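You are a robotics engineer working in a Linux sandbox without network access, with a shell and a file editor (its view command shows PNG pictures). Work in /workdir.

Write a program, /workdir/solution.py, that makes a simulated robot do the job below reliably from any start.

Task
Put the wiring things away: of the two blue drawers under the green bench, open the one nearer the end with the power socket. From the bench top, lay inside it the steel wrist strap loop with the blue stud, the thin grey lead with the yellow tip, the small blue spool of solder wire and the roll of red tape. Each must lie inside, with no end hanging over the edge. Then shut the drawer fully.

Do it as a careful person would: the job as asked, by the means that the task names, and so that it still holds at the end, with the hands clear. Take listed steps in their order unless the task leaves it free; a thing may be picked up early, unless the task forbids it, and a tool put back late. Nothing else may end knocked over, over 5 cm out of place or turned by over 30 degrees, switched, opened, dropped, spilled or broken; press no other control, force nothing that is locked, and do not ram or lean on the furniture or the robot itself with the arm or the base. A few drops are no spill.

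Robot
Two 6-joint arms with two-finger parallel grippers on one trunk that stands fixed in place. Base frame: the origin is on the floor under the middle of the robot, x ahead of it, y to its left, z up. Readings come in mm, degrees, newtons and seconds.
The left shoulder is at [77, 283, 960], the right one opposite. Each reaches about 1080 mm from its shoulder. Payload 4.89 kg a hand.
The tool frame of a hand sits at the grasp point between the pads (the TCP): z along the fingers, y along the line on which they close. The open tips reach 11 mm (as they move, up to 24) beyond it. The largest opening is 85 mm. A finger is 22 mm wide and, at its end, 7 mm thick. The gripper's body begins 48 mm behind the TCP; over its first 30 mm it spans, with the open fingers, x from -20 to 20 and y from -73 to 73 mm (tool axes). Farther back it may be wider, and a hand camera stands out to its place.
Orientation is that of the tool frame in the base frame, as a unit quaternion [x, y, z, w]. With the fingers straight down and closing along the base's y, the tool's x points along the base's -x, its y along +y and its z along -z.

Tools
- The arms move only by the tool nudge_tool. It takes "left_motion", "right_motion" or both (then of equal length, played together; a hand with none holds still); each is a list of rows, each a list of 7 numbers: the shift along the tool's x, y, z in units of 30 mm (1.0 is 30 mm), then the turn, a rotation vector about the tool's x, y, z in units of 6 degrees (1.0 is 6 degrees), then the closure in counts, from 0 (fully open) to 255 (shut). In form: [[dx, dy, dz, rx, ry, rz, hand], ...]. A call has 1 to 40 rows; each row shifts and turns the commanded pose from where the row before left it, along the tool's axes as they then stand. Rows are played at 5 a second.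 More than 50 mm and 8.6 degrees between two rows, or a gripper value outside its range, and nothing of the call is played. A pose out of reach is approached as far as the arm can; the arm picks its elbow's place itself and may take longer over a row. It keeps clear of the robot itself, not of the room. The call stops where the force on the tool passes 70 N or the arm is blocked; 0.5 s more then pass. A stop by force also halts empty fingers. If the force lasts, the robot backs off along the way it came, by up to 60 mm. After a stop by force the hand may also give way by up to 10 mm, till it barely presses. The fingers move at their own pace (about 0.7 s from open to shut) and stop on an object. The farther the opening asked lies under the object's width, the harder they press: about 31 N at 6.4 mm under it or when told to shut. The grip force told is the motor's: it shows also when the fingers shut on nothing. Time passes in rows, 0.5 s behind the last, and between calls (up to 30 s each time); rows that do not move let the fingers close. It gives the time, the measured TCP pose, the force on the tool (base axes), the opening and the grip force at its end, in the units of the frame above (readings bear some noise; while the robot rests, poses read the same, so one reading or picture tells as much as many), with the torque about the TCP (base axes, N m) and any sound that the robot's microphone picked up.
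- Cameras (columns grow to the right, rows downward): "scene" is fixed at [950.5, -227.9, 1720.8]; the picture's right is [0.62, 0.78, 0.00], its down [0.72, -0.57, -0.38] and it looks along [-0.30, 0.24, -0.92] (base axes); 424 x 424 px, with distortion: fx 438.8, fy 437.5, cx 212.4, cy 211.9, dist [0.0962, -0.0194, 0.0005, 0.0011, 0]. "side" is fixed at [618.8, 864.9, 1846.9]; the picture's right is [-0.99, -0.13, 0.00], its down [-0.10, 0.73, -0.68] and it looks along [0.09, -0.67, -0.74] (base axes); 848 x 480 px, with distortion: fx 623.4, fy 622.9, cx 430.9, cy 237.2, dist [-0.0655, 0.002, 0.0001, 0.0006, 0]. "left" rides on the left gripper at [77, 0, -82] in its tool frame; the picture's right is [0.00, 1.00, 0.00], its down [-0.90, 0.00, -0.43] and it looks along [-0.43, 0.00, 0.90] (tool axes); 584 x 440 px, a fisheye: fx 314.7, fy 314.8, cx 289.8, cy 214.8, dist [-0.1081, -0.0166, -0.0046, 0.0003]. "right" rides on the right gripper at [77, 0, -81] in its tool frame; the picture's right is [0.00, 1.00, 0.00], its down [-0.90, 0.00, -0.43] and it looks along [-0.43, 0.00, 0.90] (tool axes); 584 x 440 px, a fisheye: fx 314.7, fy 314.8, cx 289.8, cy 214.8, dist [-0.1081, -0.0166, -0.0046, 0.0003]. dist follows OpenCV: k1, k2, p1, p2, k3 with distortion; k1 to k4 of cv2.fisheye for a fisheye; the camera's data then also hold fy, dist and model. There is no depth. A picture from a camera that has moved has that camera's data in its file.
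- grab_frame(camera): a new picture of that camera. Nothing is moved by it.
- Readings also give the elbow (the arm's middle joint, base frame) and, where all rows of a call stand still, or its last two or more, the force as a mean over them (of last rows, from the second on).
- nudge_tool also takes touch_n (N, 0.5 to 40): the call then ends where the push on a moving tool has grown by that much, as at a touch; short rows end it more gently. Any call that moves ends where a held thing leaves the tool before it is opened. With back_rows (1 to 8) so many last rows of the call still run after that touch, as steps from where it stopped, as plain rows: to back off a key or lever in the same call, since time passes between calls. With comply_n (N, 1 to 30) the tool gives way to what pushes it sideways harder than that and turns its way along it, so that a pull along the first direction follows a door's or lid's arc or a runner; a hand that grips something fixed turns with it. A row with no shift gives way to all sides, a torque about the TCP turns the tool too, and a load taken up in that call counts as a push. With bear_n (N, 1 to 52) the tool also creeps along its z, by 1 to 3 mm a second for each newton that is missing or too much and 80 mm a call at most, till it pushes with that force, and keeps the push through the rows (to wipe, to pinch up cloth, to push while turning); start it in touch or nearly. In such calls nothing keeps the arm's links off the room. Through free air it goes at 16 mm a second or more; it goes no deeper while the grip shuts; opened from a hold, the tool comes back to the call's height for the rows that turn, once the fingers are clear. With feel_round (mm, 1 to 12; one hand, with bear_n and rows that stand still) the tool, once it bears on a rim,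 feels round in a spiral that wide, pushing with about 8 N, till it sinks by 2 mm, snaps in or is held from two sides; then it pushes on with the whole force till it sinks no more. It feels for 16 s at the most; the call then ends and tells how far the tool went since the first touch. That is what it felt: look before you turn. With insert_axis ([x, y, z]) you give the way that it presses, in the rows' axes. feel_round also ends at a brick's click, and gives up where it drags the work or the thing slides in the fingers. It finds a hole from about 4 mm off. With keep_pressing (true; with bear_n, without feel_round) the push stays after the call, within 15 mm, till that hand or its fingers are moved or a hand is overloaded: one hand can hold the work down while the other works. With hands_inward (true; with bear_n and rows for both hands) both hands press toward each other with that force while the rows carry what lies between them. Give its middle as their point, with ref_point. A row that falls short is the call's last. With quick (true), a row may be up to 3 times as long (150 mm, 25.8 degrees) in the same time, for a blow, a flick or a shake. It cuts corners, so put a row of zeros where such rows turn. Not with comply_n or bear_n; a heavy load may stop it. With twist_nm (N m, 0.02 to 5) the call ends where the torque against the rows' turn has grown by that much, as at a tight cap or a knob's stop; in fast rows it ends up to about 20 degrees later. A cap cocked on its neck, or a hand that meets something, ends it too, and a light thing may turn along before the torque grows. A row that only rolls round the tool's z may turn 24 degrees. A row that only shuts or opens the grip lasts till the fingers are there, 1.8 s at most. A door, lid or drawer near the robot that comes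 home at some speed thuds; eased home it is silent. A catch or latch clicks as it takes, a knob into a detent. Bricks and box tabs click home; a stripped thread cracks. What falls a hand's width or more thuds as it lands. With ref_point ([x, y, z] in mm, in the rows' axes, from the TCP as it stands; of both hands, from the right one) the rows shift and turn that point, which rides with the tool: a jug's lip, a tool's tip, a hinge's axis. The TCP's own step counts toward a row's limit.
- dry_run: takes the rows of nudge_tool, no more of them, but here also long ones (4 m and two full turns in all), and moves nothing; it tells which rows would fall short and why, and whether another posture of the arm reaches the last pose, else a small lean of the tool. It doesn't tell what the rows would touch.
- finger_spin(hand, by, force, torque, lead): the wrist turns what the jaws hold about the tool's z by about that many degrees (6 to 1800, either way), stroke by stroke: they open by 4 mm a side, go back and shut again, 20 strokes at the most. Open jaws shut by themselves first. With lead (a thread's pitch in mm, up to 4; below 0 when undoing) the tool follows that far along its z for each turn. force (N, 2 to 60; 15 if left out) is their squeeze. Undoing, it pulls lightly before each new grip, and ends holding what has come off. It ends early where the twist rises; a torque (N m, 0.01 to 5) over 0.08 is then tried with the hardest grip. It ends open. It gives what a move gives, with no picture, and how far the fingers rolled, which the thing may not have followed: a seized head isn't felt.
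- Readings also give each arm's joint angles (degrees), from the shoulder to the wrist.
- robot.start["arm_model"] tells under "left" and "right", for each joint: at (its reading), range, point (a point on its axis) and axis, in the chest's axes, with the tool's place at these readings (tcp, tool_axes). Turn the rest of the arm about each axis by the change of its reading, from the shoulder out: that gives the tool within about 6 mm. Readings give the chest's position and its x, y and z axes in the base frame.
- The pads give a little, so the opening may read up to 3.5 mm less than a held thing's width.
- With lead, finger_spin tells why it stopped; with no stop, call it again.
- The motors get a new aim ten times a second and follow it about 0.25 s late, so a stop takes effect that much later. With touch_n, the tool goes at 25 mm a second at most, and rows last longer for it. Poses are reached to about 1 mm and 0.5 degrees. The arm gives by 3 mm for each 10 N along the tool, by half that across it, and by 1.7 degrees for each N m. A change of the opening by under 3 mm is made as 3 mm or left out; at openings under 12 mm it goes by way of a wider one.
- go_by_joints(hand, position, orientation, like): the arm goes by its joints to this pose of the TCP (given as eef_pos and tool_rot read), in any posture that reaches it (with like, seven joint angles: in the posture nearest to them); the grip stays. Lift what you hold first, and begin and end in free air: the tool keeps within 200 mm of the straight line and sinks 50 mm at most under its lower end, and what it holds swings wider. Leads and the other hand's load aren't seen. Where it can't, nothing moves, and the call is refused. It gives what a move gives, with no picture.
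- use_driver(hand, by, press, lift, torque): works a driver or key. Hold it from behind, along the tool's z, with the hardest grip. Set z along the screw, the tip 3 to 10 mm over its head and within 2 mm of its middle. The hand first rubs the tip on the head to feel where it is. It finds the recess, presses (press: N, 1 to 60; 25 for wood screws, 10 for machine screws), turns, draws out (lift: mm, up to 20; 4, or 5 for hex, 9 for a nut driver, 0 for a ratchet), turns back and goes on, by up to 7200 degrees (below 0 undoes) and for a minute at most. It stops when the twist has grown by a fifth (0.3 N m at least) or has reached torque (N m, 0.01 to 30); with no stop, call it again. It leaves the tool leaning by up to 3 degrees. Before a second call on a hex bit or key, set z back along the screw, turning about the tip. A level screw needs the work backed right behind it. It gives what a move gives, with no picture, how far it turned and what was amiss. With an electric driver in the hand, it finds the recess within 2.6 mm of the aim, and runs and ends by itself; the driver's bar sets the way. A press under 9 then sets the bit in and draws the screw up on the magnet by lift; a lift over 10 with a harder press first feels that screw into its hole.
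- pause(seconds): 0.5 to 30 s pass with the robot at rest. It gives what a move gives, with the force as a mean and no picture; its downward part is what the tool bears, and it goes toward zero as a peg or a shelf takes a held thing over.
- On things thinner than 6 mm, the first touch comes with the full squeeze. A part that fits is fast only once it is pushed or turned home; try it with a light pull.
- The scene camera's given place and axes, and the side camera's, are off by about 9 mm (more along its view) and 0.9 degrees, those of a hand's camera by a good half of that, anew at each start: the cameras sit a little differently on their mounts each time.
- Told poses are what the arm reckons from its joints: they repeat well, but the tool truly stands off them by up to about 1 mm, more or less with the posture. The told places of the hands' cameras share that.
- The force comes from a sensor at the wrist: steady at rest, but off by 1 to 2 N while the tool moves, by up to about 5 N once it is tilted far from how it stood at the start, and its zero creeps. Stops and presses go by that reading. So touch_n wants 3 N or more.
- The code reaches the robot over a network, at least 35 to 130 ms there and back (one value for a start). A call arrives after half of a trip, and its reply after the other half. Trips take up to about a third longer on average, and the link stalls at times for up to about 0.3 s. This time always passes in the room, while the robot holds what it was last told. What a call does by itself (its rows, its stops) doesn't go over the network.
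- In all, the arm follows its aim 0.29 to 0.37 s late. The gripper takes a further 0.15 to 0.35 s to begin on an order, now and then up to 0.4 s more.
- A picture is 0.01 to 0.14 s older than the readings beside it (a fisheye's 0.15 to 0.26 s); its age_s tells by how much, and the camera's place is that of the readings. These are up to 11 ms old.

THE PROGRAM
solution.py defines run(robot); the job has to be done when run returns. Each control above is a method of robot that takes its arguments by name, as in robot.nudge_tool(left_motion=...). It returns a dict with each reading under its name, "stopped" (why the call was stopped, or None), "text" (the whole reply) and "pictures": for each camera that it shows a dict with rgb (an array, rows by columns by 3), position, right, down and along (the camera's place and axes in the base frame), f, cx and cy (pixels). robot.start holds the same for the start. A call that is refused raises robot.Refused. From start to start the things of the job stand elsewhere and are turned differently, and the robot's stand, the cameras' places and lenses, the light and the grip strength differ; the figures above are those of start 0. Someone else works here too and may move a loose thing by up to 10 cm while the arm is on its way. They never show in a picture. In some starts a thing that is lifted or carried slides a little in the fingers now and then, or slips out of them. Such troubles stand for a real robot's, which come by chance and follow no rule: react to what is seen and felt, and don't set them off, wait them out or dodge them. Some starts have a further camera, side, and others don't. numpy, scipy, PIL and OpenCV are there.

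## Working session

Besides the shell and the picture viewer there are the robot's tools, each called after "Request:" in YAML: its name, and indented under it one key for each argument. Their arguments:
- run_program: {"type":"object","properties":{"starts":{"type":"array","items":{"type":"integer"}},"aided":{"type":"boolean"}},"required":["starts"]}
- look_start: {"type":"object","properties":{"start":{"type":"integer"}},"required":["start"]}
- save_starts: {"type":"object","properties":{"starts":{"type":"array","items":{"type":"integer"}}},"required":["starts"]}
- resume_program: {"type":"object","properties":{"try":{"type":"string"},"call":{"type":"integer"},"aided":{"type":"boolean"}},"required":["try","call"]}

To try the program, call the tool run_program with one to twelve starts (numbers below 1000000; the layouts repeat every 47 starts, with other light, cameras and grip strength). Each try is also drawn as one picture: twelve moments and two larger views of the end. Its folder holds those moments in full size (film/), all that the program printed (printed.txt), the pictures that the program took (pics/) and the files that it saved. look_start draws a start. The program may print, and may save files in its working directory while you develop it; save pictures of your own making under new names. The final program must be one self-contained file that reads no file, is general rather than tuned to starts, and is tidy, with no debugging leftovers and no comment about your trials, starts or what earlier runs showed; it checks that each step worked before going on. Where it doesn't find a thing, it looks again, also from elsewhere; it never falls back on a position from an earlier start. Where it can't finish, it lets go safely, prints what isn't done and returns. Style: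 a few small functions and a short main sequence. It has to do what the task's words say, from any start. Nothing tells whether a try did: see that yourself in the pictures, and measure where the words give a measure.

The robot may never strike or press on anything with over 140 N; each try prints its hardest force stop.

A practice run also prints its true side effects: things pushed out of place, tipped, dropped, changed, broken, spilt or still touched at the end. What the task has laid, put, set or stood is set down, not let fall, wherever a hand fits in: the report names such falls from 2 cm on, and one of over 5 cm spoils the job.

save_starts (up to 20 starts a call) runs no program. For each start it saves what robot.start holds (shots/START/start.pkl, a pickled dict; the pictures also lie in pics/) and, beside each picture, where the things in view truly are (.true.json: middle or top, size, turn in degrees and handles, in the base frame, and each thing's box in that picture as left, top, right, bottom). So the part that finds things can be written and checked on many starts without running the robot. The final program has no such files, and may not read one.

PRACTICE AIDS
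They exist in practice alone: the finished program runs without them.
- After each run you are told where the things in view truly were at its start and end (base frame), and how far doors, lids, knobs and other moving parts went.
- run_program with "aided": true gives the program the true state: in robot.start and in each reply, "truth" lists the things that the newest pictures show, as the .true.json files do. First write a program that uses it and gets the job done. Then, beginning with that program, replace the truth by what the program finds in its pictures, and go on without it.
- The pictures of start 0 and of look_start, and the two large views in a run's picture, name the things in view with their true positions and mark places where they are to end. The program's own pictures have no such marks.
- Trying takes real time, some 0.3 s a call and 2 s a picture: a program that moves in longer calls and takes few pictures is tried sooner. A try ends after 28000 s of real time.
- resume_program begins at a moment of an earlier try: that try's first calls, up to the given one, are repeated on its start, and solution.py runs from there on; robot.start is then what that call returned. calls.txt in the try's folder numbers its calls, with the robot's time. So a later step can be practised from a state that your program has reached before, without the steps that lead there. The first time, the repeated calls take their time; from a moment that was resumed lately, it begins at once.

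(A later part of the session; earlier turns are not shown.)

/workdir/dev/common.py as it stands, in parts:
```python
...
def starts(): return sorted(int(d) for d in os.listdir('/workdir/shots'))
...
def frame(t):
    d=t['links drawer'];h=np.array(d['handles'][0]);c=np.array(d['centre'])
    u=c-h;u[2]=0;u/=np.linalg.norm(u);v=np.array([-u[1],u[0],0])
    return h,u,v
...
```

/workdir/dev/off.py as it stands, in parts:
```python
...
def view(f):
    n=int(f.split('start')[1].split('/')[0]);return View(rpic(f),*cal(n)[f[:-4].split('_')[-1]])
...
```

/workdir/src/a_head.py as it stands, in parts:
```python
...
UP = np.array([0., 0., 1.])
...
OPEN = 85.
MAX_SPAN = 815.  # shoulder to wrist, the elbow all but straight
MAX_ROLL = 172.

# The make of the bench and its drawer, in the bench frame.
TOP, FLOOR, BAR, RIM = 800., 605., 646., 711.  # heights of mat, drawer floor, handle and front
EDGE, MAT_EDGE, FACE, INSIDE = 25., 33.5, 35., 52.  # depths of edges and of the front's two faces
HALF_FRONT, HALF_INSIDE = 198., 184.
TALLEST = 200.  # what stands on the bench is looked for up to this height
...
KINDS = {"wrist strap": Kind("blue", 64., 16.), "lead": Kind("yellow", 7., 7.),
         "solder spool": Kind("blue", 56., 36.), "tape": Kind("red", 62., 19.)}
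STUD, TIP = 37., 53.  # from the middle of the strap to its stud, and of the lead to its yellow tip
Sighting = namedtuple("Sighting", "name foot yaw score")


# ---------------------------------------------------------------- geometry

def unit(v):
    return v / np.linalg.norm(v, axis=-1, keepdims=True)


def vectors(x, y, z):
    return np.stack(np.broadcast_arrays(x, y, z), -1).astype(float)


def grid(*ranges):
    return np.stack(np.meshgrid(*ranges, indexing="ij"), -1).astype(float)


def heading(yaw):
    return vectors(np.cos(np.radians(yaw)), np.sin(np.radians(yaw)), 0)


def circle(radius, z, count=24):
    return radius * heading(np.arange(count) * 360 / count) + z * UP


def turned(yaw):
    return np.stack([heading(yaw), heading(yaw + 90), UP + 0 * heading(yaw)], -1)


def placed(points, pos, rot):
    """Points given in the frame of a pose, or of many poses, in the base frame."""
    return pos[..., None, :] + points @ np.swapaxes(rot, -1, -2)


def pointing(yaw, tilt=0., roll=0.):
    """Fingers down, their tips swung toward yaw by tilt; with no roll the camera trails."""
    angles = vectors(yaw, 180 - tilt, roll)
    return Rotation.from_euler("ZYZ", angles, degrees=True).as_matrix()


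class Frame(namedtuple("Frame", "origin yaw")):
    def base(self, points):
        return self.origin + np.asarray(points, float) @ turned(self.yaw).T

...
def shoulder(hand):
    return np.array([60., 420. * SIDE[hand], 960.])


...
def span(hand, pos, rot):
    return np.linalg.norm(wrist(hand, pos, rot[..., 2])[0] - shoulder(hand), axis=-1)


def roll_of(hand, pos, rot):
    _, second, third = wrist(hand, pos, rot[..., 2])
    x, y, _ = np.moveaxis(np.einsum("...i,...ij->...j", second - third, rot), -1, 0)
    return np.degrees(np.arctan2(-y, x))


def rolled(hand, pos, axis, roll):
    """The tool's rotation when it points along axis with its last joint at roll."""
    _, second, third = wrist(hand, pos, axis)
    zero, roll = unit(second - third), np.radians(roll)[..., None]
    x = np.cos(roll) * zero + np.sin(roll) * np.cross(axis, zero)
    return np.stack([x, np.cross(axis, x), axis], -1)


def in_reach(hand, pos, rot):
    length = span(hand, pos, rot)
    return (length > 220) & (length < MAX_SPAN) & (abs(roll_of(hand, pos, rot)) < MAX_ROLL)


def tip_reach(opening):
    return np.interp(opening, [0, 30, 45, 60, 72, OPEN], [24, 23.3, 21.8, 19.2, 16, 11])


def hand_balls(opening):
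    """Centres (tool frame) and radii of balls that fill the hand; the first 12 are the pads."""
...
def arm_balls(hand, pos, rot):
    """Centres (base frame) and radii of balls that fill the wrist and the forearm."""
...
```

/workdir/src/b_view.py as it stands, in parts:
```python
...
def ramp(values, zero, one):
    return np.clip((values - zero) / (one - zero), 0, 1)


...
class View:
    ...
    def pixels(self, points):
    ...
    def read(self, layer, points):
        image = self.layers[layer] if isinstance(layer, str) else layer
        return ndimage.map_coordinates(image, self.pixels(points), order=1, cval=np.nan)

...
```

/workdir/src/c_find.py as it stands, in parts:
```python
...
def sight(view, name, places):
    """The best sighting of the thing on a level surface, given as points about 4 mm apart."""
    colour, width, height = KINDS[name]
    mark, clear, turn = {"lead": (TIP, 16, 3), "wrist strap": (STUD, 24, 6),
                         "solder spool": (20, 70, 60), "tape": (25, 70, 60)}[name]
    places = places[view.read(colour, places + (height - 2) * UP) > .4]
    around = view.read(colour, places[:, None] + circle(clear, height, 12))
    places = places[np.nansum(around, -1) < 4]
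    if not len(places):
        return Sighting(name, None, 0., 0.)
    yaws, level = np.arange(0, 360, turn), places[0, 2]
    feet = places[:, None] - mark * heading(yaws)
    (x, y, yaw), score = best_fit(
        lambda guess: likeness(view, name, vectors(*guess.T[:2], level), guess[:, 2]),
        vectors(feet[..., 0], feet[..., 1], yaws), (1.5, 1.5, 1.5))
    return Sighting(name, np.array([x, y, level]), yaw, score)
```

View /tmp/a.png

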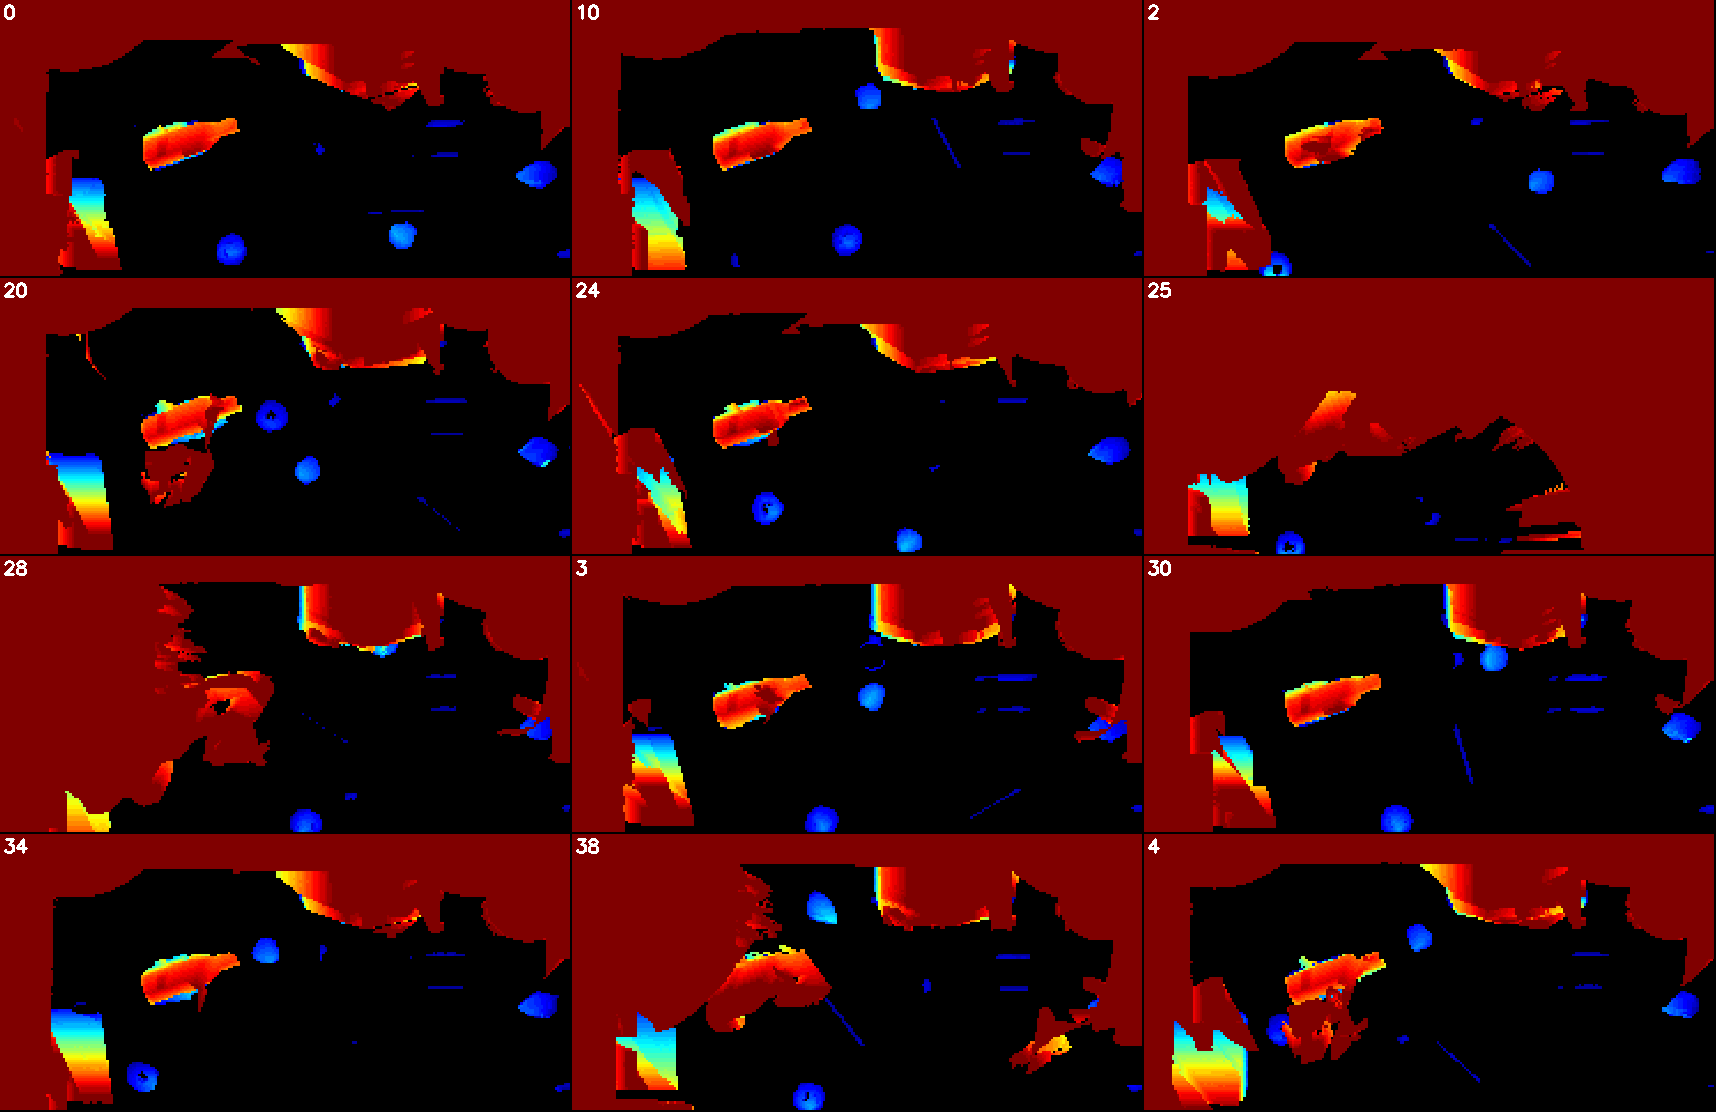

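```bash
cd /workdir && python - <<'E'
import sys;sys.path.insert(0,'dev')
from common import *
P=np.array([[*load(n)['left_eef_pos'],*load(n)['right_eef_pos'],load(n)['left_width'],*load(n)['left_tool_rot'],*load(n)['chest position']] for n in starts()]);np.set_printoptions(suppress=True,linewidth=150);print(P.min(0));print(P.max(0))
s=open('src/a_head.py').read()
s=s.replace('"name foot yaw score")','"name foot yaw score doubt")\nGrasp = namedtuple("Grasp", "hand pos rot yaw opening")')
s=s.replace('''

# ---------------------------------------------------------------- geometry''','''

class Trouble(Exception):
    """A step did not work."""


# ---------------------------------------------------------------- geometry''')
s=s.replace("MAX_ROLL = 172.\n","MAX_ROLL = 172.\nHOVER = 90.  # how far back along the fingers a hand waits before it goes in\n")
open('src/a_head.py','w').write(s)
s=open('src/c_find.py').read()
s=s.replace("return Sighting(name, None, 0., 0.)","return Sighting(name, None, 0., 0., np.inf)")
s=s.replace("    return Sighting(name, np.array([x, y, level]), yaw, score)\n",'''    foot = np.array([x, y, level])
    ray = view.origin - foot
    doubt = ray @ ray / ray[2] / 60 + 20 * (1 - score)
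    return Sighting(name, foot, yaw if turn < 60 else 0., score, doubt)
''')
open('src/c_find.py','w').write(s)
E
cat > src/d_scene.py <<'E'


# ---------------------------------------------------------------- what is known of the bench

def outline(name):
    """Centres of balls of radius GRAIN that cover a thing, from the middle of its foot."""
    _, width, height = KINDS[name]
    if name == "lead":
        return vectors(range(-66, 67, 6), 0, GRAIN)
    rings = [circle(width / 2 - GRAIN, z) for z in (GRAIN, height - GRAIN)]
    if name == "wrist strap":
        rings.append(vectors(STUD, (-8, 0, 8), height - GRAIN))
    return np.vstack([*rings, circle(12, height - GRAIN, 6)])


def box_distance(points, low, high):
    return np.linalg.norm(points - np.clip(points, low, high), axis=-1)


class Scene:
    def __init__(self, frame):
        self.frame, self.pulled, self.things = frame, 0., {}
        self.space = frame.base(grid(range(55, 700, 6), range(-900, 900, 6),
                                     np.arange(TOP + 5, TOP + TALLEST, 6)))
        self.filled = np.ones(self.space.shape[:3], bool)
        self.clutter = self.contents = np.empty((0, 3))

    def drawer_floor(self, step):
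        return self.frame.base(grid(np.arange(INSIDE - self.pulled, EDGE + 40, step),
                                    np.arange(-HALF_INSIDE, HALF_INSIDE, step), [FLOOR])[:, :, 0])

    def update(self, view):
        """Note the things that the view shows on the mat, and the space that it sees through."""
        mat = self.frame.base(grid(range(10, 720, 4), range(-1100, 900, 4), [TOP])).reshape(-1, 3)
        empty = view.layers["mat"].copy()
        for name in KINDS:
            new, old = sight(view, name, mat), self.things.get(name)
            if new.score < SURE:
                continue
            if not old or new.doubt < max(old.doubt, np.linalg.norm(new.foot - old.foot) / 2):
                self.things[name] = new
            points = placed(outline(name), new.foot, turned(new.yaw))[:, None] + circle(8, 0, 6)
            hull = cv2.convexHull(np.int32(view.pixels(points.reshape(-1, 3))[::-1].T.round()))
            if hull.min() >= 0:
                cv2.fillConvexPoly(empty, hull, 1)
        self.filled[self.filled] = ~(view.read(empty, self.space[self.filled]) > .5)
        lumps, _ = ndimage.label(self.filled, np.ones((3, 3, 3)))
        standing = self.filled & np.isin(lumps, lumps[:, :, 0])
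        self.clutter = self.space[standing & ~ndimage.binary_erosion(standing)]

    def boxes(self):
        """The bench top, and the drawer's floor, front and walls, in the bench frame."""
        front, half = FACE - self.pulled, HALF_INSIDE
        return [((EDGE, -2000, RIM + 10), (900, 2000, TOP)),
                ((front, -half, FLOOR - 10), (500, half, FLOOR)),
                ((front, -HALF_FRONT, FLOOR), (INSIDE - self.pulled, HALF_FRONT, RIM)),
                ((front, half, FLOOR), (500, half + 3, RIM - 5)),
                ((front, -half - 3, FLOOR), (500, -half, RIM - 5))]

    def room(self, hand, pos, rot, opening, but=None, load=(), ground=None):
        """The free room round arm, hand and load at each pose; pads and load may meet ground."""
        centres, radii = hand_balls(opening)
        arm, arm_radii = arm_balls(hand, pos, rot)
        balls = np.concatenate([placed(np.reshape(load, (-1, 3)), pos, rot),
                                placed(centres, pos, rot), arm], -2)
        radii = np.concatenate([np.full(len(load), GRAIN), radii, arm_radii])
        others = [placed(outline(name), thing.foot, turned(thing.yaw))
                  for name, thing in self.things.items() if name != but]
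        tree = cKDTree(np.vstack([self.clutter, *others]), balanced_tree=False)
        free = np.minimum(tree.query(balls, distance_upper_bound=80)[0] - GRAIN,
                          box_distance(balls, *TRUNK))
        local = self.frame.local(balls)
        for low, high in self.boxes():
            part = np.s_[:, len(load) + 12 if high[2] == ground else 0:]
            free[part] = np.minimum(free[part], box_distance(local[part], low, high))
        return np.minimum((free - radii).min(-1), 30)
E
cat > src/e_plan.py <<'E'


# ---------------------------------------------------------------- planning

def backed(pos, rot, distance=HOVER):
    return pos - distance * rot[..., 2], rot


def within_reach(hand, pos, rot):
    """The pose, drawn toward the shoulder and rolled back as far as the arm needs."""
    while span(hand, pos, rot) > MAX_SPAN - 10:
        pos = pos + 2 * unit((shoulder(hand) - pos) * [1, 1, 0])
    roll = np.clip(roll_of(hand, pos, rot), 2 - MAX_ROLL, MAX_ROLL - 2)
    return pos, rolled(hand, pos, rot[:, 2], roll)


def path_through(hand, stops, step):
    """Positions and rotations, a row apart, along straight lines from stop to stop."""
    path = [stops[0]]
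    for a, b in zip(stops, stops[1:]):
        for count in range(int(np.linalg.norm(b[0] - a[0]) / step) + 2, 1000):
            pos = np.linspace(a[0], b[0], count)
            rot = rolled(hand, pos, unit(np.linspace(a[1][:, 2], b[1][:, 2], count)),
                         np.linspace(roll_of(hand, *a), roll_of(hand, *b), count))
            if np.linalg.norm(turns(rot), axis=-1).max() < 8.3:
                break
        path += list(zip(pos, rot))[1:]
    return [np.array(part) for part in zip(*path)]


def turns(rot):
    return Rotation.from_matrix(np.swapaxes(rot[:-1], 1, 2) @ rot[1:]).as_rotvec(degrees=True)


def route(scene, hand, start, goal, via=(), **holding):
    """The stops of the lowest free way from start to goal over the via places, or None."""
    places = [start, *[(place, goal[1]) for place in via], goal]
    for height in np.arange(start[0][2], TOP + TALLEST + 150, 50):
        stops = [start, *[within_reach(hand, np.maximum(pos, [-np.inf, -np.inf, height]), rot)
                          for pos, rot in places], goal]
        for way in ([stops] if via else [[start, goal], stops]):
            pos, rot = path_through(hand, way, 15)
            room = scene.room(hand, pos, rot, **holding)
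            at_ends = [room[end] - 2 + np.linalg.norm(pos - pos[end], axis=-1) / 10 for end in (0, -1)]
            if (room > np.minimum(np.minimum(*at_ends), 12)).all():
                return way
    return None


def grasps(scene, thing, poses):
    """Ways to take the thing that are in reach and free, the best first."""
    turn, tilt, roll = grid(range(0, 360, 10), range(0, 61, 5), (0, 180)).reshape(-1, 3).T
    yaw, skew = thing.yaw + turn, abs((turn + 90) % 180 - 90)
    rot, corner = pointing(yaw, tilt, roll), 11 * np.sin(np.radians(tilt))[:, None]
    tips = thing.foot + corner * heading(yaw) + (corner + KINDS[thing.name].gap) * UP
    pos = tips - tip_reach(KINDS[thing.name].width) * rot[..., 2]
    opening, cost = np.full(len(pos), OPEN), tilt / 25
    if thing.name == "lead":
        opening, cost = 28 + skew / 2, cost + np.where(skew > 60, np.inf, skew / 15)
    if thing.name == "wrist strap":
        pos += 5 * rot[..., 1] * ((skew > 40) * (rot[..., 1] @ heading(thing.yaw)))[:, None]
        cost += np.where(skew > 40, 2.5, skew / 100)
    found = []
    for hand, (here, facing) in poses.items():
        able = np.flatnonzero(in_reach(hand, pos, rot) & in_reach(hand, *backed(pos, rot))
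                              & (tilt + roll > 0) & (cost < np.inf))
        room = np.min([scene.room(hand, *backed(pos[able], rot[able], back), opening[able],
                                  but=thing.name, ground=thing.foot[2])
                       for back in np.linspace(0, HOVER, 4)], 0)
        for i, free in zip(able[room > 0], room[room > 0]):
            far = np.linalg.norm(backed(pos[i], rot[i])[0] - here) > 40
            effort = .3 * far + .3 * min(np.linalg.norm(rot[i] - facing), 1)
            strain = ramp(span(hand, pos[i], rot[i]), MAX_SPAN - 30, MAX_SPAN) / 2
            found.append((cost[i] + 20 / (free + 3) + effort + strain,
                          Grasp(hand, pos[i], rot[i], yaw[i], opening[i])))
    return [grasp for _, grasp in sorted(found, key=lambda pair: pair[0])]


def in_hand(thing, grasp):
    """The outline of a thing in the frame of the tool that holds it."""
    return (placed(outline(thing.name), thing.foot, turned(thing.yaw)) - grasp.pos) @ grasp.rot


def set_downs(scene, thing, grasp):
    """Poses that lay the held thing level in the drawer, those on bare floor first."""
    hand, load = grasp.hand, in_hand(thing, grasp)
    opening = KINDS[thing.name].width + LET_GO
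    spins = turned(scene.frame.yaw - grasp.yaw + np.arange(0, 360, 15))
    feet = scene.drawer_floor(7).reshape(-1, 1, 3)
    pos = (feet + spins @ (grasp.pos - thing.foot)).reshape(-1, 3)
    rot = np.tile(spins @ grasp.rot, (len(feet), 1, 1))
    able = in_reach(hand, pos, rot) & in_reach(hand, *backed(pos, rot))
    pos, rot = pos[able], rot[able]
    bare = scene.bare_floor(placed(np.vstack([load[::2], hand_balls(opening)[0][:12]]), pos, rot))
    cost = ramp(bare, 12, 0).max(-1) + ramp(bare, 12, 0).mean(-1) + bare.mean(-1) / 200
    for part in np.array_split(np.argsort(cost), len(cost) // 2000 + 1):
        for back in np.linspace(0, HOVER, 3):
            part = part[scene.room(hand, *backed(pos[part], rot[part], back), opening,
                                   but=thing.name, load=load, ground=FLOOR) > 10]
        yield from zip(pos[part[:1]], rot[part[:1]])
E
```

```text
[ 381.4    -71.2   1012.9    409.9   -607.4   1017.9     85.      -0.001    1.      -0.001   -0.001   -0.2     -0.2    959.8  ]
[ 711.9    473.7   1122.5    683.     -41.5   1118.9     85.3      0.002    1.       0.001    0.002    0.3      0.2    960.1  ]
```

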